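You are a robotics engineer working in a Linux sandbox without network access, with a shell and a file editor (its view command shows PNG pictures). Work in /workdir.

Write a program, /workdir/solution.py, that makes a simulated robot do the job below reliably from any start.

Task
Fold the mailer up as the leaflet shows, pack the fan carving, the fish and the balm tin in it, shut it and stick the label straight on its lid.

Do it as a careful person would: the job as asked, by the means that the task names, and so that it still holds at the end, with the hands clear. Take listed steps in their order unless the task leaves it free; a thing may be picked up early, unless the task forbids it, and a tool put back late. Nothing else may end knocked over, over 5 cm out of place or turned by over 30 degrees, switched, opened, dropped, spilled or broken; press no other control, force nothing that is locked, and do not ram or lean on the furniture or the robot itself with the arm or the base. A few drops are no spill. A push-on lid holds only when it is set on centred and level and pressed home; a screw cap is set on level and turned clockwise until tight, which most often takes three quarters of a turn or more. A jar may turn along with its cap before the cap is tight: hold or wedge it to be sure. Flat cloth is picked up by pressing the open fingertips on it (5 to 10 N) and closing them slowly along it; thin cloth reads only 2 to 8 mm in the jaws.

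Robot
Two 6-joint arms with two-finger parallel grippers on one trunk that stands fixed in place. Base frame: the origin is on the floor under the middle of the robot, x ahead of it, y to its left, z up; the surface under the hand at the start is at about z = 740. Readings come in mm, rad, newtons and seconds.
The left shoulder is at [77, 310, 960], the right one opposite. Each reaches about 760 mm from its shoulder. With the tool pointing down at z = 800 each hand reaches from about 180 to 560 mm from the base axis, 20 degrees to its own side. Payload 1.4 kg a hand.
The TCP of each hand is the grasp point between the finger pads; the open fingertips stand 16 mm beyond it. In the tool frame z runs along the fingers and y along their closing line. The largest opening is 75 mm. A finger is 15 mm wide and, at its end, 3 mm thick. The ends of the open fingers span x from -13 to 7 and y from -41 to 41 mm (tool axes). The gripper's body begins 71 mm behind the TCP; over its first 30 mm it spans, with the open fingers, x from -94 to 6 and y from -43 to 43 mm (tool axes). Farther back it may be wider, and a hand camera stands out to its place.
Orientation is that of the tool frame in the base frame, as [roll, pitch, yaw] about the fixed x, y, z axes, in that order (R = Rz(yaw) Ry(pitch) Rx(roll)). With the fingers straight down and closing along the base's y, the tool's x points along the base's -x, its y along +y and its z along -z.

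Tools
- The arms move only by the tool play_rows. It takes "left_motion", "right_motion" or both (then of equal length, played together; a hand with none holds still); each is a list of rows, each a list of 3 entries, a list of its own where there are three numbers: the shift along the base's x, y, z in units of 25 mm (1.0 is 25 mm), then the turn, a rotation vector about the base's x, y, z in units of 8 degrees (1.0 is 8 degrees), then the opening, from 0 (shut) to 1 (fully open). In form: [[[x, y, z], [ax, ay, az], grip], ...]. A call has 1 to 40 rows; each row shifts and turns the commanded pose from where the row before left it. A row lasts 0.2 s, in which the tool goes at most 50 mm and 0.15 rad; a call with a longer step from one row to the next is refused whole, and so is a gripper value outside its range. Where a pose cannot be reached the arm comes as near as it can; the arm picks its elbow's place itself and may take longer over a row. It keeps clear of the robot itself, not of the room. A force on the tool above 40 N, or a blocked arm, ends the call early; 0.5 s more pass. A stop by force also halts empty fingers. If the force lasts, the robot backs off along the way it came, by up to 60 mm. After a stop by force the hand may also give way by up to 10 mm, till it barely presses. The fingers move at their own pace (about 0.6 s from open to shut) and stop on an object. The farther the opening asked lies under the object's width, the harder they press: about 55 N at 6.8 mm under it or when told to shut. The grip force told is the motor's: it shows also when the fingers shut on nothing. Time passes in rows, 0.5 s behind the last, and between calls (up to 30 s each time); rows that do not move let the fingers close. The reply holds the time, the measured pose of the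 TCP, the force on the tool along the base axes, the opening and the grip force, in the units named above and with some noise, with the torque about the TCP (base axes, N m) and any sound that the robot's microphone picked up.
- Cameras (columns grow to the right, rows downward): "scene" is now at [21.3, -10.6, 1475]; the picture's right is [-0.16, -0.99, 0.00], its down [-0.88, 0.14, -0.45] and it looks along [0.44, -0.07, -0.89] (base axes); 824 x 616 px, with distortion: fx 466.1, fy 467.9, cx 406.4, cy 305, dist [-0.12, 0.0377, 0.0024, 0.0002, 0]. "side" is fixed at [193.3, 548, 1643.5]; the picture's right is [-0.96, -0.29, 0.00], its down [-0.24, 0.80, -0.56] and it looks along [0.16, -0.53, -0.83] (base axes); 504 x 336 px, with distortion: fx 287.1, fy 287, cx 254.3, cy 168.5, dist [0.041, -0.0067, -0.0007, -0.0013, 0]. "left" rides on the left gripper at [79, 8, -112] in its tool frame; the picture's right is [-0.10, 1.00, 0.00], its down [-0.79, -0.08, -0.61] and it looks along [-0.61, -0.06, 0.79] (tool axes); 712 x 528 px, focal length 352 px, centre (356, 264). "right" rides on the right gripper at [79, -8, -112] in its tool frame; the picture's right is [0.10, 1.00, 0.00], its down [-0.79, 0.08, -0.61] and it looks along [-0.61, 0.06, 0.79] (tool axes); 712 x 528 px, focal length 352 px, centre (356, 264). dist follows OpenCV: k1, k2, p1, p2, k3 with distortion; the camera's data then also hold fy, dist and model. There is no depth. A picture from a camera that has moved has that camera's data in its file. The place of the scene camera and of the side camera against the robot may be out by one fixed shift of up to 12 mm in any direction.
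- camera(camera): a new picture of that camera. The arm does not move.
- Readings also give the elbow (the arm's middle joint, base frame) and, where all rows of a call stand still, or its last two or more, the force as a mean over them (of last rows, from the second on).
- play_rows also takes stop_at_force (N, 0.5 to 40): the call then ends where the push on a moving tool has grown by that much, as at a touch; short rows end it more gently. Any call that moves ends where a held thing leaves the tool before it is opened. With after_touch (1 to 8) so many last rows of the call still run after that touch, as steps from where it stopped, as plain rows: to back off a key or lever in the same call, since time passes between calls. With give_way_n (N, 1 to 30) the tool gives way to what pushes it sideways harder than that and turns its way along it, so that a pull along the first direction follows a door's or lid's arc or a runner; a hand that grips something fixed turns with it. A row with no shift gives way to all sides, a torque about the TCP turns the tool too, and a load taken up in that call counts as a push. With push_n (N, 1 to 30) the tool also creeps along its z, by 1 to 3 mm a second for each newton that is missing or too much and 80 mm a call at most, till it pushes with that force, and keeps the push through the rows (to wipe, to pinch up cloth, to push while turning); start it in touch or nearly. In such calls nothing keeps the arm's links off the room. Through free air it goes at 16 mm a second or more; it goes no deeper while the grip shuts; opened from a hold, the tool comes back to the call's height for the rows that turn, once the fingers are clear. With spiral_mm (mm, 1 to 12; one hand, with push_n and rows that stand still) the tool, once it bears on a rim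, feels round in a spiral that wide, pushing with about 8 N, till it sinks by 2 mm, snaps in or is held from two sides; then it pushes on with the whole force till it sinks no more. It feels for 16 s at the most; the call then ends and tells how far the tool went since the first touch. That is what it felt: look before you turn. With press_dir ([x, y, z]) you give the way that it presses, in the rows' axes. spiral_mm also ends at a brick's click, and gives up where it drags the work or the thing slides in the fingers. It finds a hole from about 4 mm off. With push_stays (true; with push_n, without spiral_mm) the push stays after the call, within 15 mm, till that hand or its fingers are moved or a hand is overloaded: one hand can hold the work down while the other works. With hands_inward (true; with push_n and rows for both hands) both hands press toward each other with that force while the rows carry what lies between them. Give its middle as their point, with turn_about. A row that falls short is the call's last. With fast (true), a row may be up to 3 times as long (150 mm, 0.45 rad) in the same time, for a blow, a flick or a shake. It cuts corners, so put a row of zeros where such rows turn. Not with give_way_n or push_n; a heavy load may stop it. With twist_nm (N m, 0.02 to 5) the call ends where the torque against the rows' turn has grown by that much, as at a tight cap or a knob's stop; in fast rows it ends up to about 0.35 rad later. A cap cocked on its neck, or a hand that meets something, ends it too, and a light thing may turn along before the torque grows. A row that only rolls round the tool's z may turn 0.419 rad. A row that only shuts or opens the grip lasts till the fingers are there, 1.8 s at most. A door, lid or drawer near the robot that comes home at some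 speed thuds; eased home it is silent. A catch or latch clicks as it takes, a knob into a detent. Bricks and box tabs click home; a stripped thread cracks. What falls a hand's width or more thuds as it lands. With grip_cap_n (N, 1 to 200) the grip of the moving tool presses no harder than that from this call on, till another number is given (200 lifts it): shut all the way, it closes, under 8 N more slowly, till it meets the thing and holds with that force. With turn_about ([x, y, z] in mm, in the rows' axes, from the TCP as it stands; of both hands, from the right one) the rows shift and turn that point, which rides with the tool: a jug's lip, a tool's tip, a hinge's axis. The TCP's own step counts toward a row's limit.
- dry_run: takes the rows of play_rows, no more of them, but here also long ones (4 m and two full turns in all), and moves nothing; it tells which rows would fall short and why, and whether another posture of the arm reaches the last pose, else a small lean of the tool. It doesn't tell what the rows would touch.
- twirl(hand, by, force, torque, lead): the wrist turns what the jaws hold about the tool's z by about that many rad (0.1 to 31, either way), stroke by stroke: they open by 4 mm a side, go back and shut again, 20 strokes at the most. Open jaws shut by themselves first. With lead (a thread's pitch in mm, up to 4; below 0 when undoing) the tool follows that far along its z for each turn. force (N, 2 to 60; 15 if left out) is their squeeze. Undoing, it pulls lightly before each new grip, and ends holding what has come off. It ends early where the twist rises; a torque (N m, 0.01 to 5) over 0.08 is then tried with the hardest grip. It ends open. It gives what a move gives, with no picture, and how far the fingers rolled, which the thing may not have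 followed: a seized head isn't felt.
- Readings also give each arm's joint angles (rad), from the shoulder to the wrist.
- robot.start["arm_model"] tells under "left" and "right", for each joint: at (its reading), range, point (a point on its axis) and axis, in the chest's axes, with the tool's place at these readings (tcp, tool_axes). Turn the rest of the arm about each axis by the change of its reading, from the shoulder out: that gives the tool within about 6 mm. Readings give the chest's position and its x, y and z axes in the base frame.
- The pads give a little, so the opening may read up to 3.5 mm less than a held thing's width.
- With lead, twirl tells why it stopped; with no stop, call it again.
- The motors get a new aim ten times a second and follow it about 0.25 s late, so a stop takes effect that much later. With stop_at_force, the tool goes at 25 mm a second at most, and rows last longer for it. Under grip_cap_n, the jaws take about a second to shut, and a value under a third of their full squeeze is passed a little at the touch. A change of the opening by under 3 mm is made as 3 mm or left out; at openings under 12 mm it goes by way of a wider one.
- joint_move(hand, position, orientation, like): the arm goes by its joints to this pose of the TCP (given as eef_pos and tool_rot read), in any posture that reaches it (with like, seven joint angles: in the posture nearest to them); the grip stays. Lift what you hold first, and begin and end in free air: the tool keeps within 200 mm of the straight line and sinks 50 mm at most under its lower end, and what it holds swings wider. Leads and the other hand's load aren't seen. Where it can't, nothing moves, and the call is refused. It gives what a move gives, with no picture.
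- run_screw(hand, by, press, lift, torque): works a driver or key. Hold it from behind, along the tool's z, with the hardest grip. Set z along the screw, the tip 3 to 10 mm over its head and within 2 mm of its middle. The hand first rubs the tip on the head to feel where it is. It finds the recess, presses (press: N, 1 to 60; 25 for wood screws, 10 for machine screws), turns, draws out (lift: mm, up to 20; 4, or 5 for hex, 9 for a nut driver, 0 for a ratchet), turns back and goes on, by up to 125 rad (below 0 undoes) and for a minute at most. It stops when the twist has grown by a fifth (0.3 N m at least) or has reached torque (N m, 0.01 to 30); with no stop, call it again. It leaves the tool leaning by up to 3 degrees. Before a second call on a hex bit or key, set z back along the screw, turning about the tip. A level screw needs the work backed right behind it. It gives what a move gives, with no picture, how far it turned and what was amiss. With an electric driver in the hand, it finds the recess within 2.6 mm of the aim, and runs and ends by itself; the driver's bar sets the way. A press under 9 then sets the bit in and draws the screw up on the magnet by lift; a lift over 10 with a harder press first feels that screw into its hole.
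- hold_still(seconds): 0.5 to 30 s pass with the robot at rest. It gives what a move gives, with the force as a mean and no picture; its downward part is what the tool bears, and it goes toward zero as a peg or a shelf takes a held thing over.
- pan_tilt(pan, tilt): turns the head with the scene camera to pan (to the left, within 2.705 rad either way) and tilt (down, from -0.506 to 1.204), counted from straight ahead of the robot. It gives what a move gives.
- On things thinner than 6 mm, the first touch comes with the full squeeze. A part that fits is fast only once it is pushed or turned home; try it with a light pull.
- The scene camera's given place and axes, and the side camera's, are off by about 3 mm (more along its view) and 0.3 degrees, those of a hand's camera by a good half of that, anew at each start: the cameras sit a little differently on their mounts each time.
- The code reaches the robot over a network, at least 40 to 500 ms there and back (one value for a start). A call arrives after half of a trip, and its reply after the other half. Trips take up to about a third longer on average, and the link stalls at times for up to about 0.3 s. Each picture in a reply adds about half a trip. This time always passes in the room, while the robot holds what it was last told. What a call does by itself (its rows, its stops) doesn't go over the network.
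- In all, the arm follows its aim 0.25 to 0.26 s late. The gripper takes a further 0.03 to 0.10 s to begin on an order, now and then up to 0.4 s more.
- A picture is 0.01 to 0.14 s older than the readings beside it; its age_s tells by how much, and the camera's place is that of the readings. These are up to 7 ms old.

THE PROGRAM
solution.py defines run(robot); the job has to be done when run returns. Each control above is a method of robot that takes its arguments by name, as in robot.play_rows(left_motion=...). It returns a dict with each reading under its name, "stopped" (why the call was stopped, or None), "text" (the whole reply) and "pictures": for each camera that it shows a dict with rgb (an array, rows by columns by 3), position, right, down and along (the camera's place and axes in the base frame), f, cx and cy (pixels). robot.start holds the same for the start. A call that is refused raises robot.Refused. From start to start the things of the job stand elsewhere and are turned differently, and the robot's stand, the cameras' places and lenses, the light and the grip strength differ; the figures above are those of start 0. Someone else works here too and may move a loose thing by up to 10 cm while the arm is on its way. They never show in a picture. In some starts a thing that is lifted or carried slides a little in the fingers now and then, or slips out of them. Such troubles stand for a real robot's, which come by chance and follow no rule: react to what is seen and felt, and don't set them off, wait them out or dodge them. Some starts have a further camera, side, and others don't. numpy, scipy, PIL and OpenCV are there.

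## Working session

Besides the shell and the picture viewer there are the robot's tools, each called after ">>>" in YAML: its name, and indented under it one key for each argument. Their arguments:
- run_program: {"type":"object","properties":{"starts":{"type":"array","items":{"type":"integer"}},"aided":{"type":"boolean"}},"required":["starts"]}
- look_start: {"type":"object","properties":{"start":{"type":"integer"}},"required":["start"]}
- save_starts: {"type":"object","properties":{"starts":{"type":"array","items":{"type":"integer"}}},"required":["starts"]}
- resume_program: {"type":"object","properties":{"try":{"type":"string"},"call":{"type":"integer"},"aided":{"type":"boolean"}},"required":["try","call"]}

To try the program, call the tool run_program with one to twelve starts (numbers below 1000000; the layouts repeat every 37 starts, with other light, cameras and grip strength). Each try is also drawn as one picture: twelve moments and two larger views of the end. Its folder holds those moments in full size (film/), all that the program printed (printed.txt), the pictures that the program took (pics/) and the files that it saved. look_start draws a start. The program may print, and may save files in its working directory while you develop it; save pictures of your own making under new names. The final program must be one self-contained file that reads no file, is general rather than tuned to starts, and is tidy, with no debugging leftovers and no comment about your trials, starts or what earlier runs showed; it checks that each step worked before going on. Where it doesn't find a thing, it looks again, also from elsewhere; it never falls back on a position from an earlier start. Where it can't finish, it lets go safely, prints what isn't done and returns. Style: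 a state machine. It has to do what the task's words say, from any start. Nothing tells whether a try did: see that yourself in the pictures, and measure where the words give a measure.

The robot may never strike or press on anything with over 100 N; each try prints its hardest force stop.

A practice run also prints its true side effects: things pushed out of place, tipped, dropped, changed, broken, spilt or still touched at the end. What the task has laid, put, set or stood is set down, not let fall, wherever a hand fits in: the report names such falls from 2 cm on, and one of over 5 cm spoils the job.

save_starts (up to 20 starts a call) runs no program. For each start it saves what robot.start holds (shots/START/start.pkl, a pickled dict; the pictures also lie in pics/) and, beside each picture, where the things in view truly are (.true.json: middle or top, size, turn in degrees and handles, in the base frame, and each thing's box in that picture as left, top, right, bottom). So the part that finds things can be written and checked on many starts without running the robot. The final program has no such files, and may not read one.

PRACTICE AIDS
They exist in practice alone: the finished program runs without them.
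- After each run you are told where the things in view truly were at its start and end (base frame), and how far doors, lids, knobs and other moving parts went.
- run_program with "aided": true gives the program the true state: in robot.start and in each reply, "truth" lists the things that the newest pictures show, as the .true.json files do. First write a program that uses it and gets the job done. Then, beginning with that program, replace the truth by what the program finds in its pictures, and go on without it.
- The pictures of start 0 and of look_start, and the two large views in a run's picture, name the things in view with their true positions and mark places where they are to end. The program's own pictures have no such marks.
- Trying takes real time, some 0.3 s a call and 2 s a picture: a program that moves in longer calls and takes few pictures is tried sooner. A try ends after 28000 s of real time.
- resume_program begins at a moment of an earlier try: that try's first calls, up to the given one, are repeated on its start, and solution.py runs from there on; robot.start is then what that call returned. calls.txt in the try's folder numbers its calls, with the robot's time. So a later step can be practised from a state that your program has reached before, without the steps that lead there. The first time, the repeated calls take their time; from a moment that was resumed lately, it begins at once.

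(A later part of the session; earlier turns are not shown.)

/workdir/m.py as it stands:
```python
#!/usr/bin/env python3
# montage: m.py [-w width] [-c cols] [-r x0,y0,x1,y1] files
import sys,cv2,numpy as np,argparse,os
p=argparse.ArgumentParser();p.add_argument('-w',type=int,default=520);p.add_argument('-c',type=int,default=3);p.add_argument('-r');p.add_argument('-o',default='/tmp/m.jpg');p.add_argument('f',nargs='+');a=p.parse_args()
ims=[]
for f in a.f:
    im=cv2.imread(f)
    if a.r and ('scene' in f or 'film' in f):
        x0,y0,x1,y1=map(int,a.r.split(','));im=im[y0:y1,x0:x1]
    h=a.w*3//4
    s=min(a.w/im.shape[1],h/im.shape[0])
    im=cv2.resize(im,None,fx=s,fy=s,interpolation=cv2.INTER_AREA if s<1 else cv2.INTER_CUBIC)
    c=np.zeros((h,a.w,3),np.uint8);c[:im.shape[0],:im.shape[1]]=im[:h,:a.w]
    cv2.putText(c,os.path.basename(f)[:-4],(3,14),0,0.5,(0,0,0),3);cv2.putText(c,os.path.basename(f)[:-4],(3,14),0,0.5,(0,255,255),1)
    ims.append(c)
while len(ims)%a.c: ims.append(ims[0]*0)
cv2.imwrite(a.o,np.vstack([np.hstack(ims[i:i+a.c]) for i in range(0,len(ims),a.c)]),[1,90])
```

```bash
cd /workdir; sed -n '/saved .* packed/,$p' runs/081_start12/out.txt | cut -c1-190
```

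```text
== saved 579 packed t620
580 LOC packed 349 -25 -0 moved [-0.3  0.2] F=89 Lbe=90 Lfe=90 Li=100 Lo=90 Lt=79
588 holding l t629 at [-26.9  97.1  39.3] miss [-1.9  2.1 -2.7] F [-0.3 -0.9 11.9] p18 gap 8.7 | [344.0, -26.0, 742.0] -90.0 0 B=89 F=89 Lbe=90 Lfe=90 Li=101 Lo=90 Lt=79 Ri=100
== saved 596 placed t636
597 LOC placed 352 14 -1 moved [ 3.1 39.6] B=89 F=89 Lbe=90 Lfe=90 Li=101 Lo=90 Lt=78
605 lid held l t646 at [ 62.   70.2 149.1] miss [-1.5  0.2 -0.9] F [3.1 1.1 7.3] p-1 gap 2.3 | [347.0, 9.0, 742.0] -91.0 0 B=90 F=89 Lbe=90 Lfe=90 Li=101 Lo=90 Lt=78 L=1
606 LOC lid held 352 15 -1 moved [-0.4  0.2] B=90 F=89 Lbe=90 Lfe=90 Li=101 Lo=90 Lt=78 L=1
612 tuck pinched r t656 at [ 65.7  13.1 233. ] miss [ 2.2 -1.9  0.8] F [-7.5 -3.8  0.2] p1 gap 2.3 | [347.0, 9.0, 742.0] -91.0 0 B=90 Lbe=90 Lfe=90 Li=101 Lo=90 Lt=78 L=1 T=-1
614 tuck bent r t660 at [ 24.9  13.9 207.3] miss [ 0.5 -1.1 -1.9] F [-1.3 -1.3  8.1] p70 gap 1.9 | [350.0, 13.0, 749.0] -91.0 7 Lbe=90 Lfe=90 Li=102 Lo=90 Lt=78 L=9 Rt=80 T=67
616 tuck pressed r t666 at [ 33.4  11.2 204.7] miss [ 8.5 -3.8 26.8] F [-3.5 -1.9  9.7] p69 gap 40.3 | [351.0, 12.0, 744.0] -90.0 2 B=90 Lbe=90 Li=102 Lo=90 Lt=78 L=4 Rt=80 T=68
618 tuck left r t669 at [-13.8  41.  231.7] miss [ -2.4   1.  -15.3] F [ 2.8  2.  -0.5] p57 gap 39.5 | [349.0, 10.0, 741.0] -91.0 0 B=90 Lbe=90 Li=102 Lo=90 Lt=78 L=1 Rt=80 T=38
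619 LOC tuck started 354 16 -2 moved [2.  1.4] B=90 Lbe=90 Li=102 Lo=90 Lt=78 L=1 Rt=80 T=38
623 tuck 70 r t674 at [ 15.9   9.2 208.1] miss [ 0.9  4.2 -4.6] F [4.3 0.9 1.1] p1 gap 50.9 | [350.0, 10.0, 741.0] -91.0 0 B=90 Lbe=90 Lfe=90 Li=102 Lo=90 Lt=78 L=1 T=30
625 tuck 100 r t676 at [ 14.1  10.4 180.8] miss [ 2.1  5.4 -6.1] F [0.4 0.6 1.7] p1 gap 54.0 | [350.0, 10.0, 741.0] -91.0 0 B=90 Lbe=90 Li=102 Lo=90 Lt=78 L=1 Rt=79 T=31
627 tuck 110 r t678 at [ 10.5  10.1 173.5] miss [-3.6  5.1 -4.9] F [-2.  -1.3  5.6] p1 gap 54.0 | [350.0, 10.0, 742.0] -91.0 0 B=90 Lbe=90 Li=102 Lo=90 Lt=78 L=1 Rt=79 T=39
  NEAR 629 right card 8 step 3/9 body tuck
629 tuck 130 r t680 at [ 20.7   9.6 166.6] miss [-1.6  4.6  3.4] F [-4.9 -3.8 22.3] p1 gap 47.5 | [349.0, 10.0, 745.0] -90.0 3 B=90 Lbe=90 Li=102 Lo=90 Lt=78 L=4 Rt=79 T=46
  NEAR 631 right card 8 step 0/21 finger tuck
631 tuck left r t685 at [ 15.3 190.3 238. ] miss [ 0.3  0.3 -2. ] F [-2.9  1.8 -1.6] p3 gap 29.6 | [349.0, 10.0, 742.0] -90.0 0 B=90 Lbe=90 Lfe=90 Li=102 Lo=90 Lt=78 T=38
== saved 631 tucked t685
632 LOC tucked 353 16 -0 moved [-0.4 -0.4] B=90 Lbe=90 Lfe=90 Li=102 Lo=90 Lt=78 T=38
638 wing 50 r t692 at [ 40.  117.3 128.6] miss [ 7.4  1.9 -2.4] F [ 5.3 -4.6 -0.6] p4 gap 41.8 | [347.0, 11.0, 741.0] -91.0 0 Lbe=90 Lt=78 Rbe=90 Ri=100 Rw=34 Ro=90 Rt=79 T=38
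640 wing 90 r t694 at [ 22.9  88.8 127.1] miss [ 2.9  0.  -3.9] F [ 5.  -3.3 -2.7] p2 gap 54.3 | [347.0, 11.0, 742.0] -92.0 0 Lbe=90 Lt=78 Rbe=90 Ri=100 Rw=90 Ro=90 Rt=79 T=38
642 wing 130 r t696 at [ 27.7  62.1 127.7] miss [-1.2  0.6 -3.3] F [ 0.2 -2.2  1.3] p1 gap 37.2 | [348.0, 10.0, 742.0] -91.0 0 B=90 Lt=78 Rbe=90 Ri=100 Rw=132 Ro=90 Rt=79 T=38
644 wing 165 r t697 at [ 49.1  47.6 127.9] miss [-0.6  0.5 -3.1] F [-6.  -2.9  1.2] p-0 gap 14.4 | [348.0, 10.0, 742.0] -91.0 0 B=90 Lt=78 Rbe=90 Ri=100 Rw=168 Ro=90 Rt=79 T=38
646 wing squeezed r t699 at [ 58.8  47.4 128. ] miss [-2.2  0.3 -3. ] F [-7.7 -2.3 -0.4] p-2 gap 7.2 | [349.0, 10.0, 742.0] -90.0 0 B=90 Lt=78 L=-1 Rbe=90 Ri=100 Rw=172 Ro=90 Rt=79 T=32
  NEAR 648 right card 8 step 0/1 finger tuck
653 LOC wing 354 18 -1 moved [1.  2.2] B=90 Lt=78 Rbe=90 Ri=100 Rw=172 Ro=90 Rt=79 T=32
659 wing 50 l t710 at [ 35.8 117.1 128.5] miss [ 3.2  1.7 -2.5] F [ 5.8  4.  -2.2] p-3 gap 42.6 | [349.0, 13.0, 741.0] -91.0 0 B=90 Lbe=90 Lw=46 Lt=78 L=-1 Rbe=90 Ri=100 Rw=172 Rt=79 T=32
661 wing 90 l t712 at [ 19.3  90.6 127.9] miss [-0.7  1.8 -3.1] F [ 3.9  3.6 -1.4] p-3 gap 54.0 | [349.0, 13.0, 741.0] -91.0 0 Lbe=90 Li=102 Lw=91 Lo=90 Lt=78 L=-1 Rbe=90 Rw=172 Rt=79 T=32
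663 wing 130 l t714 at [ 26.9  65.3 127. ] miss [-2.   3.8 -4. ] F [-4.1  2.1  1. ] p-4 gap 37.6 | [350.0, 14.0, 742.0] -92.0 0 Lbe=90 Li=102 Lw=126 Lo=90 Lt=78 L=-1 Rbe=90 Rw=172 Rt=79 T=32
665 wing 165 l t716 at [ 48.9  49.5 126.5] miss [-0.8  2.4 -4.5] F [-3.7  2.6  0.4] p-2 gap 14.4 | [349.0, 14.0, 742.0] -91.0 0 B=90 Lbe=90 Lw=164 Lt=77 L=-1 Rbe=90 Ri=100 Rw=172 Rt=79 T=32
  NEAR 667 left card 7 step 0/5 finger lid
667 wing squeezed l t718 at [ 59.   49.8 126.2] miss [-2.   2.7 -4.8] F [-5.3  1.7  2.5] p-4 gap 7.2 | [349.0, 14.0, 742.0] -91.0 0 B=90 Lbe=90 Lw=172 Lt=77 L=-1 Rbe=90 Ri=100 Rw=172 Rt=79 T
669 wing left l t722 at [ 33.7 190.3 167.4] miss [ 0.7  0.3 -2.6] F [-4.4 -3.2  0. ] p-4 gap 73.7 | [349.0, 14.0, 742.0] -91.0 0 B=90 Lw=95 Lt=77 L=-1 Rbe=90 Ri=100 Rw=172 Ro=90 Rt=79 T=30
673 wing left r t727 at [ 35.  189.4 170.2] miss [ 2.  -0.6  0.2] F [-0.5  0.1 -0.7] p1 gap 73.7 | [354.0, 17.0, 741.0] -89.0 0 Lbe=90 Li=102 Lw=95 Lo=90 Lt=77 Rbe=90 Ri=100 Rw=104 Ro=90 Rt=
== saved 673 wings t727
674 LOC wings 359 23 0 moved [4.1 4.9] Lbe=90 Li=102 Lw=95 Lo=90 Lt=77 Rbe=90 Ri=100 Rw=104 Ro=90 Rt=79
680 tuck 70 r t735 at [ 15.5   9.5 205.7] miss [ 0.5  4.5 -6.9] F [7.1 2.8 1. ] p-1 gap 51.7 | [354.0, 17.0, 741.0] -89.0 0 B=90 Lbe=90 Li=102 Lw=95 Lo=90 Lt=77 L=-1 Rw=104 Rt=79 T=30
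682 tuck 100 r t737 at [ 28.7   6.2 187.3] miss [16.6  1.2  0.4] F [ 3.1 -3.  11.2] p4 gap 54.7 | [355.0, 19.0, 745.0] -89.0 4 B=90 Lbe=90 Li=102 Lw=95 Lo=90 Lt=77 L=-4 Rw=104 Rt=79 T=36
684 tuck 110 r t739 at [ 39.4   4.8 183.1] miss [25.3 -0.2  4.7] F [ 1.4 -4.8 12.2] p7 gap 52.1 | [355.0, 20.0, 748.0] -89.0 6 B=90 Lbe=90 Li=102 Lw=95 Lo=90 Lt=77 L=-4 Rw=104 Rt=79 T=41
  NEAR 686 right card 8 step 4/5 finger tuck
686 lid 15 r t741 at [ 35.7  -0.2 176.4] miss [43.4 -5.2 15.4] F [ 3.4 -6.6 17.3] p14 gap 46.7 | [353.0, 24.0, 746.0] -87.0 4 B=90 Lbe=90 Li=102 Lw=95 Lo=90 Lt=77 L=-4 Rw=104 Rt=79 T=50
  NEAR 688 right card 7 step 0/8 finger tuck
688 lid 42 r t743 at [ 10. -12. 158.] miss [ 49.4 -17.   37.9] F [ 0.9 -7.4 17.6] p33 gap 50.9 | [350.0, 36.0, 742.0] -86.0 0 B=90 Lbe=90 Lw=95 Lo=90 Lt=77 Ri=100 Rw=104 Rt=79 T=62
690 lid 58 r t746 at [ -2.1 -17.1 145. ] miss [ 46.  -22.1  54.5] F [-2.2 -5.3 19.1] p52 gap 50.9 | [351.0, 41.0, 744.0] -85.0 2 B=90 F=90 Lw=95 Lt=77 L=14 Ri=100 Rw=103 Ro=90 Rt=79 T=68
  NEAR 692 right card 7 step 1/9 finger tuck
692 lid 62 r t748 at [ 53.1 -14.1 177.6] miss [ 61.4 -19.1  64.5] F [-1.2 -4.8 19.8] p39 gap 55.1 | [352.0, 42.0, 750.0] -85.0 8 B=90 F=90 Lw=95 Lo=90 Lt=77 L=13 Ri=100 Rw=103 Rt=79 T=63
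  NEAR 694 right card 7 step 2/6 finger tuck
694 lid 70 r t751 at [ -9.1   5.6 102.1] miss [ 3.9  0.6 -0.9] F [-2.9 -1.6  2.2] p1 gap 66.5 | [400.0, 38.0, 741.0] -81.0 0 F=91 Lfe=90 Lw=95 Lt=77 L=76 Ri=100 Rw=103 Ro=90 Rt=79 T=22
696 lid 80 r t753 at [-13.1   5.8  87.7] miss [ 3.8  0.8 -1.9] F [-3.5 -2.1  1.5] p-5 gap 70.7 | [401.0, 38.0, 741.0] -81.0 0 F=91 Lfe=90 Lw=95 Lt=77 L=83 Ri=100 Rw=103 Ro=90 Rt=79 T=23
698 lid 90 r t754 at [-17.8   5.2  75.1] miss [ 0.5  0.2 -0.7] F [-1.2 -0.4  6. ] p-5 gap 70.3 | [401.0, 38.0, 741.0] -81.0 0 F=91 Lfe=90 Lw=95 Lt=77 L=88 Ri=100 Rw=103 Ro=90 Rt=79 T=27
700 pressed r t755 at [-19.1   5.1  72.2] miss [-0.8  0.1 -3.6] F [-0.8 -1.1 10.4] p-6 gap 70.3 | [401.0, 38.0, 741.0] -81.0 0 F=91 Lfe=90 Lw=95 Lt=77 L=88 Ri=100 Rw=103 Ro=90 Rt=79 T=33
702 pressed r t757 at [-18.6   5.7  71.5] miss [-0.3  0.7 -4.3] F [-2.  -2.4 11.6] p-5 gap 70.3 | [401.0, 38.0, 741.0] -81.0 0 F=91 Lfe=90 Lw=95 Lt=77 L=87 Ri=100 Rw=103 Ro=90 Rt=79 T=34
704 pressed r t758 at [-18.7   5.4  70.2] miss [-0.4  0.4 -5.6] F [-4.6 -4.2 19. ] p-6 gap 69.9 | [401.0, 38.0, 741.0] -81.0 0 F=91 Lfe=90 Lw=95 Lt=77 L=87 Ri=100 Rw=103 Ro=90 Rt=79 T=38
708  r t762 at [-16.3   3.3 129.1] miss [ 2.  -1.7 -0.9] F [ 0.1  1.6 -2.9] p-5 gap 70.7 | [402.0, 38.0, 741.0] -81.0 0 F=91 Li=102 Lw=95 Lo=90 Lt=77 L=62 Ri=100 Rw=103 Rt=79 T=31
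== saved 714 shut t771
715 LOC shut 407 40 10 moved [48.  17.1] B=91 F=91 Lbe=90 Lfe=90 Li=102 Lw=95 Lo=90 Lt=77 L=54 T=30
718 LOC label 407 40 10 moved [0.1 0. ] F=91 Lbe=90 Lfe=90 Li=102 Lw=95 Lo=90 Lt=77 L=54 T=30
    label {'centre': [512.0, -383.0, 815.0], 'yaw': -96.0, 'tilt': 0, 'foot_top_z': [814.0, 816.0]}
  NEAR 721 right feeder 12 step 7/8 finger
  NEAR 721 right label 2 step 7/8 finger
721 round label r t779 at [-32.6   1.1  75.2] miss [ 1.4  1.1 -0.8] F [-2.7  0.2  3.3] p62 gap 16.3 | [402.0, 35.0, 741.0] -79.0 0 F=91 Lbe=90 Lfe=90 Li=102 Lw=95 Lo=90 Lt=77 L=54 T=30
  NEAR 723 right label -1 step 0/4 finger
723 pinched r t781 at [-27.9   1.6  87.1] miss [4.1 1.6 5.1] F [-0.9  0.8 -3.5] p63 gap 0.4 | [402.0, 35.0, 741.0] -79.0 0 F=91 Lbe=90 Lfe=90 Li=102 Lw=95 Lo=90 Lt=77 L=54 T=30
  NEAR 725 right label 5 step 0/16 finger
725 peeled r t785 at [-20.2  -0.2 172.7] miss [ 3.8 -0.2  2.7] F [-0.3 -0.4 -2.7] p62 gap 0.4 | [402.0, 35.0, 741.0] -79.0 0 F=91 Lbe=90 Lfe=90 Li=102 Lw=95 Lo=90 Lt=77 L=54 T=30
    label {'centre': [518.0, -384.0, 893.0], 'yaw': -95.0, 'tilt': 32, 'foot_top_z': [870.0, 917.0]}
== saved 725 peeled t785
728 LOC label held 406 40 10 moved [-0.3  0.1] B=91 F=91 Lw=95 Lt=77 L=54 Rfe=90 Ri=100 Rw=103 Ro=90 Rt=79 T=30
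    label {'centre': [414.0, 21.0, 885.0], 'yaw': -79.0, 'tilt': 38, 'foot_top_z': [858.0, 911.0]}
  NEAR 731 right card 8 step 6/13 finger tuck
731 laid r t793 at [-27.9   0.1  88.1] miss [3.1 0.1 4.1] F [-0.4 -0.1  4.4] p60 gap 0.4 | [401.0, 35.0, 741.0] -79.0 0 B=91 F=91 L=87 Rbe=90 Rfe=90 Ri=100 Rw=103 Ro=90 Rt=79 T=30
    label {'centre': [409.0, 19.0, 825.0], 'yaw': -79.0, 'tilt': 1, 'foot_top_z': [816.0, 833.0]}
741 freed r t805 at [-68.5  -0.2 130.6] miss [ 1.5 -0.2  0.6] F [ 1.5  3.5 -1.5] p55 gap 14.4 | [401.0, 35.0, 741.0] -80.0 0 B=91 F=91 Lw=95 Lt=77 L=88 Rbe=90 Ri=100 Rw=103 Rt=79 T=24
    label {'centre': [407.0, 18.0, 818.0], 'yaw': -79.0, 'tilt': 1, 'foot_top_z': [816.0, 821.0]}
    label {'centre': [414.0, 19.0, 843.0], 'yaw': -79.0, 'tilt': 28, 'foot_top_z': [822.0, 865.0]}
776 LOC end 371 40 6 moved [-34.9   6.2] Lbe=90 Lfe=90 Li=102 Lw=95 Lo=90 Lt=77
    label {'centre': [382.0, 19.0, 849.0], 'yaw': -83.0, 'tilt': 34, 'foot_top_z': [823.0, 875.0]}
END [ 14.2 -16.7   0. ] 1.4
== saved 776 stuck t839
```

```bash
cd /workdir; sed -n '/saved .* packed/,/saved .* shut/p' runs/081_start23/out.txt | cut -c1-190
```

```text
== saved 633 packed t598
634 LOC packed 349 -14 1 moved [0. 0.] Lbe=90 Lfe=90 Li=102 Lo=90 Lt=78
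642 holding l t607 at [-25.4  95.2  39.7] miss [-0.4  0.2 -2.3] F [ 1.  -1.4 12.8] p18 gap 8.4 | [340.0, -20.0, 742.0] -89.0 0 B=89 F=90 Lbe=90 Lfe=90 Li=102 Lo=90 Lt=78 Ri=99
== saved 650 placed t612
651 LOC placed 352 17 -0 moved [ 2.9 31.2] F=90 Lbe=90 Lfe=90 Li=103 Lo=90 Lt=76
659 lid held l t622 at [ 63.6  70.7 146.7] miss [ 0.1  0.7 -3.3] F [-2.7 -1.   2.6] p-0 gap 2.4 | [343.0, 13.0, 741.0] -90.0 0 B=89 F=90 Lbe=90 Lfe=90 Li=103 Lo=90 Lt=76
660 LOC lid held 352 17 -1 moved [0.7 0.1] B=89 F=90 Lbe=90 Lfe=90 Li=103 Lo=90 Lt=76
666 tuck pinched r t631 at [ 66.5  15.5 232.3] miss [3.  0.5 0.1] F [-7.3 -4.3  0.1] p2 gap 2.0 | [343.0, 13.0, 742.0] -91.0 0 B=89 Lbe=90 Lfe=90 Li=103 Lw=1 Lo=90 Lt=76 T=1
668 tuck bent r t635 at [ 23.7  16.9 207.4] miss [-0.7  1.9 -1.7] F [0.6 1.  4.7] p70 gap 2.0 | [343.0, 12.0, 744.0] -90.0 2 B=89 Lbe=90 Li=103 Lo=90 Lt=76 L=3 Rt=80 T=70
670 tuck pressed r t640 at [ 27.3  16.1 183.2] miss [2.4 1.1 5.3] F [-2.5 -1.4  5.4] p63 gap 39.6 | [343.0, 13.0, 743.0] -90.0 2 Lbe=90 Li=103 Lo=90 Lt=76 L=2 Ri=99 Rt=80 T=111
672 tuck left r t643 at [-14.6  43.3 233.5] miss [ -3.2   3.3 -13.5] F [2.9 2.6 0.2] p57 gap 39.6 | [343.0, 13.0, 743.0] -90.0 1 B=89 Lbe=90 Lfe=90 Li=103 Lo=90 Lt=76 L=1 T=61
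673 LOC tuck started 352 16 -0 moved [-0.6 -0.6] B=89 Lbe=90 Lfe=90 Li=103 Lo=90 Lt=76 L=1 T=61
677 tuck 70 r t648 at [ 15.5   8.  208.8] miss [ 0.5  3.  -3.8] F [ 0.3 -1.9 -0.9] p1 gap 51.2 | [343.0, 13.0, 742.0] -90.0 1 B=89 Lbe=90 Lfe=90 Li=103 Lo=90 Lt=76 L=1 T=77
679 tuck 100 r t650 at [ 14.7   6.9 190.7] miss [2.7 1.9 3.8] F [-2.9 -5.  14.9] p1 gap 54.4 | [343.0, 13.0, 744.0] -90.0 3 B=89 Lbe=90 Lfe=90 Li=103 Lo=90 Lt=76 L=3 T=93
681 tuck 110 r t651 at [ 21.2   3.5 187. ] miss [ 7.1 -1.5  8.6] F [-5.2 -7.8 18. ] p3 gap 54.4 | [345.0, 15.0, 752.0] -89.0 10 Lbe=90 Lfe=90 Li=103 Lo=90 Lt=76 L=12 Rt=80 T=94
683 tuck 130 r t653 at [ 44.6  -3.3 174.4] miss [22.3 -8.3 11.3] F [-2.9 -5.9 15.2] p6 gap 43.2 | [348.0, 18.0, 772.0] -85.0 30 Lbe=90 Lfe=90 Li=103 Lw=-3 Lo=90 Lt=76 L=35 Rt=80 T=95
685 tuck left r t658 at [ 15.2 192.3 238.4] miss [ 0.3  2.3 -1.6] F [-4.7  2.1 -1.3] p1 gap 30.4 | [334.0, 19.0, 768.0] -89.0 25 B=89 F=90 Lbe=90 Lfe=90 Li=103 Lw=1 Lo=90 Lt=76 L=28 T=61
== saved 685 tucked t658
686 LOC tucked 343 23 1 moved [-8.4  6.3] B=89 F=90 Lbe=90 Lfe=90 Li=103 Lw=1 Lo=90 Lt=76 L=28 T=61
  NEAR 690 right feeder 12 step 4/6 cam
  NEAR 690 right label 11 step 3/6 cam
  NEAR 692 right feeder 12 step 0/8 cam
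692 wing 50 r t664 at [ 34.2 121.8 128.4] miss [ 1.5  6.4 -2.6] F [  2.  -11.6   5. ] p1 gap 42.4 | [322.0, 25.0, 764.0] -88.0 22 Lbe=90 Lw=2 Lt=76 L=25 Rbe=91 Ri=85 Rw=52 Ro=90 Rt=94 T=61
694 wing 90 r t666 at [ 17.7  91.1 129.3] miss [-2.3  2.3 -1.7] F [ 4.1 -2.8 -1.9] p-2 gap 54.0 | [323.0, 21.0, 766.0] -89.0 24 Lw=2 Lt=76 L=24 Rbe=90 Rfe=90 Ri=86 Rw=88 Ro=90 Rt=94 T=61
696 wing 130 r t667 at [ 26.3  65.  127.2] miss [-2.5  3.6 -3.8] F [-2.  -3.1  1.2] p-1 gap 36.8 | [325.0, 19.0, 769.0] -88.0 26 Lt=76 L=27 Rbe=90 Rfe=90 Ri=86 Rw=143 Ro=90 Rt=94 T=61
698 wing 165 r t668 at [ 44.9  50.7 128.9] miss [-4.7  3.5 -2.1] F [-6.7 -5.9  1.3] p-2 gap 14.0 | [326.0, 18.0, 769.0] -87.0 27 Lw=-1 Lt=76 L=27 Rbe=90 Rfe=90 Ri=86 Rw=149 Ro=90 Rt=94 T=60
700 wing squeezed r t670 at [ 55.5  50.6 128.5] miss [-5.5  3.5 -2.5] F [-8.1 -4.   0.5] p-3 gap 0.0 | [326.0, 18.0, 769.0] -87.0 27 Lw=-1 Lt=76 L=27 Rbe=90 Rfe=90 Ri=86 Rw=144 Ro=90 Rt=94 T
707 LOC wing 385 36 9 moved [42.  12.5] B=89 Lw=1 L=10 Rbe=90 Rfe=90 Ri=86 Rw=118 Ro=90 Rt=94 T=56
713 wing 50 l t680 at [ 33.9 116.9 129.7] miss [ 1.3  1.4 -1.3] F [ 3.9  2.9 -1.5] p27 gap 42.4 | [374.0, 32.0, 741.0] -74.0 0 Lw=3 Lt=76 L=13 Rbe=90 Rfe=90 Ri=86 Rw=117 Ro=90 Rt=94 T=56
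715 wing 90 l t682 at [ 19.8  89.5 130.5] miss [-0.2  0.7 -0.5] F [ 3.   1.9 -1.2] p26 gap 54.4 | [370.0, 27.0, 741.0] -68.0 0 Lw=2 Lt=76 L=14 Rbe=90 Rfe=90 Ri=86 Rw=120 Ro=90 Rt=94 T=56
  NEAR 717 left card 8 step 2/4 finger left wing
717 wing 130 l t683 at [ 28.8  62.1 129.8] miss [-0.   0.6 -1.2] F [-0.8  0.5  2.6] p26 gap 37.2 | [370.0, 27.0, 741.0] -68.0 0 Lw=2 Lt=76 L=14 Rbe=90 Rfe=90 Ri=86 Rw=120 Ro=90 Rt=94 T=56
719 wing 165 l t684 at [ 50.3  47.9 130.1] miss [ 0.6  0.8 -0.9] F [-3.7  1.   1.3] p26 gap 14.0 | [370.0, 27.0, 741.0] -68.0 0 Lw=2 Lt=76 L=14 Rbe=90 Rfe=90 Ri=86 Rw=120 Ro=90 Rt=94 T=56
721 wing squeezed l t686 at [ 61.1  47.8 129.9] miss [ 0.1  0.7 -1.1] F [-3.2 -1.3  0.2] p26 gap 0.0 | [370.0, 27.0, 741.0] -68.0 0 Lw=2 Lt=76 L=14 Rbe=90 Rfe=90 Ri=86 Rw=120 Ro=90 Rt=94 T=5
  NEAR 723 left card 8 step 1/15 finger left wing
723 wing left l t690 at [ 33.7 190.6 169.5] miss [ 0.7  0.6 -0.5] F [-2.  -2.9 -0.4] p27 gap 73.6 | [357.0, 31.0, 741.0] -57.0 0 F=90 Lw=1 L=15 Rbe=90 Rfe=90 Ri=86 Rw=111 Ro=90 Rt=94 T=56
727 wing left r t695 at [ 36.3 190.  170.5] miss [ 3.3 -0.   0.5] F [-4.1  2.  -0.2] p-1 gap 74.0 | [335.0, 39.0, 741.0] -67.0 0 Lbe=90 Lw=1 Lt=76 L=13 Rfe=90 Ri=86 Rw=82 Ro=90 Rt=94
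== saved 727 wings t695
728 LOC wings 344 43 23 moved [-39.7  13.2] Lbe=90 Lw=1 Lt=76 L=13 Rfe=90 Ri=86 Rw=82 Ro=90 Rt=94
734 tuck 70 r t703 at [ 13.7   8.  206.2] miss [-1.2  3.  -6.4] F [8.  4.4 2. ] p-19 gap 51.6 | [335.0, 39.0, 741.0] -67.0 0 B=91 Lbe=90 Lw=1 Lt=76 L=13 Rbe=90 Rw=82 Rt=94 T=56
736 tuck 100 r t704 at [  3.2   7.8 183.5] miss [-8.9  2.8 -3.4] F [2.6 0.2 3.4] p-20 gap 54.8 | [335.0, 39.0, 742.0] -67.0 0 B=90 Lw=1 Lt=76 L=18 Rbe=90 Ri=86 Rw=82 Ro=90 Rt=94 T=86
738 tuck 110 r t706 at [  3.3   6.5 176.1] miss [-10.7   1.5  -2.3] F [-0.4 -0.1  6.2] p-21 gap 52.0 | [335.0, 39.0, 742.0] -67.0 0 B=90 Lw=1 Lt=76 L=20 Rbe=90 Ri=86 Rw=82 Ro=90 Rt=94 T=98
740 lid 15 r t708 at [-13.6   6.4 156.5] miss [-5.9  1.4 -4.5] F [4.4 2.  3.1] p-18 gap 46.4 | [336.0, 39.0, 741.0] -67.0 0 B=90 F=90 Lt=76 L=22 Ri=86 Rw=82 Ro=90 Rt=94 T=110
742 lid 42 r t710 at [-21.5   4.3 126.9] miss [17.9 -0.7  6.8] F [5.1 2.4 4.7] p-1 gap 49.6 | [336.0, 39.0, 741.0] -67.0 0 B=90 F=90 Lw=-3 Lt=77 L=27 Ri=86 Rw=85 Ro=90 Rt=94 T=127
  NEAR 744 right card 8 step 1/7 finger lid
744 lid 58 r t712 at [-39.    4.2  96.4] miss [ 9.2 -0.8  5.8] F [1.  0.9 4.8] p13 gap 49.6 | [335.0, 39.0, 741.0] -67.0 0 B=90 F=90 Lt=82 L=49 Rfe=90 Ri=86 Rw=88 Ro=90 Rt=93 T=125
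746 lid 62 r t715 at [  3.3   4.  119. ] miss [11.6 -1.   5.9] F [-1.9 -1.   2.4] p-3 gap 54.4 | [334.0, 38.0, 742.0] -67.0 0 B=91 F=90 Lt=84 L=52 Rfe=90 Ri=86 Rw=88 Ro=90 Rt=93 T=114
748 lid 70 r t717 at [ -1.2   3.2 107. ] miss [11.8 -1.8  4. ] F [-3.  -2.1  4.5] p-17 gap 67.2 | [332.0, 38.0, 741.0] -68.0 0 B=91 F=90 Lt=86 L=61 Rfe=90 Ri=86 Rw=89 Ro=90 Rt=93 T=84
750 lid 80 r t718 at [-2.8  2.7 92.9] miss [14.1 -2.3  3.3] F [-2.9 -0.6  4.2] p-21 gap 70.4 | [332.0, 38.0, 741.0] -68.0 0 B=91 F=90 Lt=86 L=72 Rfe=90 Ri=86 Rw=89 Ro=90 Rt=93 T=72
752 lid 90 r t719 at [-5.9  1.1 80.9] miss [12.4 -3.9  5.1] F [ 1.1 -1.3  7.6] p-21 gap 70.4 | [332.0, 38.0, 741.0] -68.0 0 B=91 F=90 Lt=86 L=84 Rfe=90 Ri=86 Rw=89 Ro=90 Rt=93 T=67
754 pressed r t720 at [-6.   2.  78.2] miss [12.3 -3.   2.4] F [-3.8 -2.7  9.4] p-21 gap 70.4 | [332.0, 38.0, 741.0] -68.0 0 B=91 F=90 Lt=86 L=85 Rfe=90 Ri=86 Rw=89 Ro=90 Rt=93 T=58
756 pressed r t722 at [-6.2  2.5 76.9] miss [12.1 -2.5  1.1] F [-0.9 -2.8 11.5] p-21 gap 70.4 | [332.0, 38.0, 741.0] -68.0 0 B=91 F=90 Lt=86 L=86 Rfe=90 Ri=86 Rw=89 Ro=90 Rt=93 T=55
758 pressed r t723 at [-6.   2.6 76. ] miss [12.3 -2.4  0.2] F [-3.1 -5.2 16.7] p-21 gap 70.4 | [332.0, 38.0, 741.0] -68.0 0 B=91 F=90 Lt=86 L=86 Rfe=90 Ri=86 Rw=89 Ro=90 Rt=93 T=51
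762  r t726 at [-18.3   3.8 130.4] miss [ 0.  -1.2  0.4] F [ 1.1  0.  -2.2] p-23 gap 70.4 | [327.0, 35.0, 741.0] -68.0 0 F=91 Lw=-16 Lt=86 L=55 Rfe=90 Ri=86 Rw=89 Ro=90 Rt=93 T=57
== saved 768 shut t736
```

```bash
cd /workdir; grep -l "saved .* shut" runs/*/out.txt; for f in $(grep -l "tuck 130" runs/*start28/out.txt | tail -2); do echo $f; sed -n '/lid held/,$p' $f | sed 's/ L[fb]e=9[01]//g;s/ R[fb]e=9[01]//g;s/ [LR][oti]=[0-9]*//g' | cut -c1-170 | head -50; done
```

```text
runs/081_start12/out.txt
runs/081_start23/out.txt
```

```bash
cd /workdir; grep -l "tuck 1[13]0" runs/*/out.txt; for f in $(grep -l "tuck 130" runs/*start28*/out.txt | tail -1) $(grep -l "lid 58" runs/*start28*/out.txt | tail -1); do echo $f; cat $f | sed 's/ L[fb]e=9[01]//g;s/ R[fb]e=9[01]//g;s/ [LR][oti]=[0-9]*//g' | cut -c1-170 | head -50; done
```

```text
runs/059_start28/out.txt
runs/060_start28/out.txt
runs/061_start28/out.txt
runs/062_start28/out.txt
runs/081_start12/out.txt
runs/081_start23/out.txt
runs/063_start28/out.txt
488 lid 15 r t526 at [ -7.9   5.1 158.9] miss [-0.2  0.1 -2.1] F [3.5 0.3 6.2] p2 gap 46.6 | [355.0, -34.0, 741.0] -90.0 0 B=91 F=90 Lw=93 L=17 Rw=103 T=114
490 lid 42 r t529 at [-37.6   3.7 119.7] miss [ 1.8 -1.3 -0.5] F [2.6 0.  3.7] p16 gap 49.2 | [356.0, -34.0, 741.0] -90.0 0 F=90 Lw=93 L=44 Rw=103 T=114
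492 lid 58 r t531 at [-46.8   4.1  90.1] miss [ 1.3 -0.9 -0.5] F [ 0.9 -0.2  4. ] p32 gap 49.2 | [356.0, -33.0, 742.0] -89.0 0 B=91 F=90 Lw=93 L=60 Rw=103 T=114
494 lid 62 r t534 at [ -5.1   4.8 112.7] miss [ 3.2 -0.2 -0.4] F [-2.8 -2.   2. ] p16 gap 52.9 | [356.0, -33.0, 741.0] -90.0 0 F=89 Lw=92 L=63 Rw=103 T=106
496 lid 70 r t536 at [ -4.1   2.9 105. ] miss [ 8.9 -2.1  2. ] F [-2.8 -1.1  2.8] p2 gap 65.9 | [356.0, -33.0, 741.0] -90.0 0 F=89 Lw=92 L=67 Rw=103 T=105
498 lid 80 r t537 at [-10.8   3.5  89.7] miss [ 6.  -1.5  0. ] F [-2.8 -1.7  2.3] p-4 gap 68.8 | [353.0, -34.0, 741.0] -90.0 0 F=89 Lw=92 L=80 Rw=103 T=98
500 lid 90 r t538 at [-13.7   2.9  76.1] miss [ 4.6 -2.1  0.3] F [ 0.7 -0.4  4. ] p-4 gap 68.8 | [353.0, -34.0, 741.0] -90.0 0 B=91 F=89 Lw=92 L=90 Rw=103 T=89
502 pressed r t539 at [-13.6   3.1  74.3] miss [ 4.7 -1.9 -1.5] F [ 0.1 -0.7  7.9] p-4 gap 68.8 | [353.0, -34.0, 741.0] -90.0 0 B=91 F=89 Lw=92 L=91 Rw=103 T=88
504 pressed r t541 at [-13.4   4.5  73.3] miss [ 4.9 -0.5 -2.5] F [-3.2 -3.1 12.6] p-4 gap 68.5 | [353.0, -34.0, 741.0] -90.0 0 B=91 F=89 Lw=92 L=91 Rw=103 T=88
506 pressed r t542 at [-13.2   5.6  72.8] miss [ 5.1  0.6 -3. ] F [-2.  -2.  16.3] p-4 gap 68.5 | [353.0, -34.0, 741.0] -90.0 0 B=91 F=89 Lw=92 L=91 Rw=103 T=88
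== saved 506 pressed t542
510  r t545 at [-18.2   3.7 129.2] miss [ 0.1 -1.3 -0.8] F [ 0.3 -0.5 -2. ] p-5 gap 68.8 | [353.0, -34.0, 741.0] -90.0 0 F=89 Lw=92 L=91 Rw=103 T=88
512  r t550 at [-19.2   3.8 129.6] miss [-0.9 -1.2 -0.4] F [ 1.3  0.4 -1.8] p-6 gap 68.8 | [353.0, -34.0, 741.0] -90.0 0 F=89 Lw=92 L=91 Rw=103 T=88
519 pic scene Rw=103
== saved 519 x t563
```

```bash
cd /workdir; for r in 060 061 062; do echo $r; cat runs/${r}_start28/out.txt | sed 's/ L[fb]e=9[01]//g;s/ R[fb]e=9[01]//g;s/ [LR][oti]=[0-9]*//g' | grep -E "tuck|wing (sq|left)" | grep -v NEAR | cut -c1-170 | head -22; done
```

```text
060
444 tuck pinched r t479 at [ 62.7  15.3 232.1] miss [-0.8  0.3 -0.1] F [2.1 0.7 2.4] p0 gap 2.2 | [328.0, -33.0, 742.0] -90.0 0 B=90 Lw=95 Rw=104
446 tuck bent r t483 at [ 24.7  16.4 208.2] miss [ 0.3  1.4 -1. ] F [-1.1 -0.1  6.4] p70 gap 2.2 | [328.0, -32.0, 747.0] -90.0 5 B=90 F=89 Lw=95 L=7 Rw=104 T=69
448 tuck pressed r t488 at [ 30.3  12.5 197.7] miss [ 5.3 -2.5 19.8] F [-2.3  0.1  8.6] p66 gap 41.1 | [328.0, -32.0, 741.0] -90.0 0 B=91 F=90 Lw=95 L=10 Rw=103 T=54
450 tuck left r t490 at [-15.   43.  232.4] miss [ -3.6   3.  -14.6] F [ 1.6  0.6 -2.2] p57 gap 40.3 | [270.0, -55.0, 742.0] -99.0 0 B=91 Lw=95 L=2 Rw=103 T=33
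455 tuck 70 r t496 at [ 11.3  10.8 207.8] miss [-3.7  5.8 -4.8] F [4.4 0.7 0.6] p7 gap 52.2 | [257.0, -61.0, 741.0] -100.0 0 B=91 Lw=95 L=-1 Rw=103 T=32
457 tuck 100 r t498 at [ 10.   11.  181.2] miss [-2.   6.  -5.7] F [-0.9 -0.6  3.8] p7 gap 55.1 | [257.0, -61.0, 742.0] -100.0 0 B=91 F=90 Lw=95 L=-1 Rw=103 T=34
459 tuck 110 r t499 at [ 10.7  10.6 173.5] miss [-3.3  5.6 -4.9] F [-0.7 -1.   5.6] p7 gap 52.2 | [257.0, -61.0, 746.0] -100.0 4 B=91 F=90 Lw=95 Rw=103 T=47
061
415 tuck pinched r t448 at [ 65.2  13.1 232.7] miss [ 1.7 -1.9  0.5] F [-4.8 -2.9  0.7] p0 gap 2.2 | [342.0, -46.0, 743.0] -90.0 1 B=89 F=89 L=1
417 tuck bent r t452 at [ 24.3  14.9 208.6] miss [-0.1 -0.1 -0.6] F [2.7 1.2 5.1] p70 gap 2.2 | [343.0, -46.0, 744.0] -90.0 2 B=89 L=4 T=70
419 tuck pressed r t457 at [ 26.4  13.7 184.6] miss [ 1.4 -1.3  6.7] F [-1.2 -0.1  2.3] p62 gap 40.0 | [343.0, -46.0, 744.0] -90.0 3 B=89 L=4 T=113
421 tuck left r t460 at [-15.5  43.6 231.8] miss [ -4.    3.6 -15.2] F [2.2 2.  0.6] p56 gap 39.6 | [343.0, -46.0, 744.0] -90.0 2 B=89 L=3 T=62
426 tuck 70 r t465 at [ 13.9   8.3 207.6] miss [-1.1  3.3 -5. ] F [5.5 0.7 1.8] p0 gap 51.4 | [343.0, -46.0, 743.0] -90.0 2 B=89 F=89 L=2 T=79
428 tuck 100 r t467 at [ 12.5   8.  183.7] miss [ 0.5  3.  -3.2] F [ 0.5 -1.8  3.3] p0 gap 54.4 | [343.0, -46.0, 743.0] -90.0 2 B=89 L=2 T=104
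430 tuck 110 r t468 at [ 14.4   8.5 174.6] miss [ 0.4  3.5 -3.8] F [-1.7 -1.2  4.3] p-0 gap 51.4 | [343.0, -46.0, 743.0] -90.0 2 B=89 L=3 T=114
062
449 wing squeezed r t489 at [ 58.6  48.1 125. ] miss [-2.4  1.  -3. ] F [-6.5  0.7  0.6] p-0 gap 8.1 | [343.0, -46.0, 742.0] -90.0 1 B=90 Rw=172 T=71
469 wing squeezed l t505 at [ 60.5  49.7 123.9] miss [-0.5  2.6 -4.1] F [-5.4  3.   0.9] p2 gap 7.4 | [344.0, -47.0, 742.0] -88.0 0 B=90 Lw=172 Rw=172 T=71
471 wing left l t508 at [ 34.1 192.3 166.6] miss [ 1.1  2.3 -3.4] F [-3.6 -2.6 -0.3] p1 gap 73.6 | [345.0, -45.0, 742.0] -90.0 0 B=90 F=90 Lw=93 Rw=172 T=71
475 wing left r t513 at [ 32.  188.6 170.6] miss [-1.  -1.4  0.6] F [ 3.5 -2.3 -0.8] p8 gap 74.0 | [350.0, -36.0, 741.0] -89.0 0 Lw=93 Rw=104 T=71
482 tuck 70 r t521 at [ 13.5   8.4 207.5] miss [-1.5  3.4 -5.1] F [4.3 1.8 1.9] p-1 gap 51.1 | [350.0, -36.0, 741.0] -89.0 0 B=90 Lw=93 L=1 Rw=104 T=79
484 tuck 100 r t523 at [  9.8   8.  183. ] miss [-2.2  3.  -3.9] F [-0.2 -0.3  3.6] p-1 gap 54.0 | [350.0, -36.0, 741.0] -89.0 0 B=90 Lw=93 L=2 Rw=104 T=104
486 tuck 110 r t524 at [  9.5   8.7 173.7] miss [-4.6  3.7 -4.7] F [-1.4 -0.4  3.1] p-1 gap 54.0 | [350.0, -36.0, 743.0] -89.0 2 B=90 Lw=93 L=3 Rw=104 T=113
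```

```bash
cd /workdir; ls runs/081_start12 | tr '\n' ' ' | cut -c1-1500; echo; ls runs/081_start12/film; python3 m.py -w 700 -c 2 runs/081_start12/c606_scene.png runs/081_start12/c619_scene.png runs/081_start12/c674_scene.png runs/081_start12/c597_scene.png
```

```text
c006_scene.png c009_left.png c012_left.png c015_left.png c018_left.png c021_left.png c024_left.png c027_left.png c030_left.png c049_scene.png c052_right.png c055_right.png c058_right.png c061_right.png c064_right.png c067_right.png c070_right.png c073_right.png c088_scene.png c089_scene.png c124_scene.png c131_scene.png c157_scene.png c158_right.png c189_scene.png c190_right.png c197_scene.png c222_scene.png c223_right.png c232_scene.png c256_scene.png c257_left.png c280_scene.png c281_left.png c288_scene.png c315_scene.png c316_left.png c321_scene.png c334_scene.png c349_scene.png c364_scene.png c365_left.png c372_scene.png c391_scene.png c392_left.png c397_scene.png c408_scene.png c439_scene.png c458_scene.png c469_scene.png c498_scene.png c511_scene.png c514_scene.png c515_left.png c534_scene.png c537_scene.png c538_left.png c557_scene.png c560_scene.png c561_left.png c580_scene.png c597_scene.png c606_scene.png c619_scene.png c632_scene.png c653_scene.png c674_scene.png c715_scene.png c718_scene.png c719_right.png c728_scene.png c729_right.png c776_scene.png calls.txt film film.png log.pkl out.txt pics printed.txt solution.py state_124.pkl state_320.pkl state_348.pkl state_371.pkl state_396.pkl state_407.pkl state_438.pkl state_457.pkl state_468.pkl state_508.pkl state_579.pkl state_596.pkl state_631.pkl state_673.pkl state_714.pkl state_725.pkl state_776.pkl state_88.pkl 

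00_0s.png
01_66s.png
02_132s.png
03_222s.png
04_357s.png
05_426s.png
06_488s.png
07_570s.png
08_669s.png
09_766s.png
10_790s.png
11_839s.png
```

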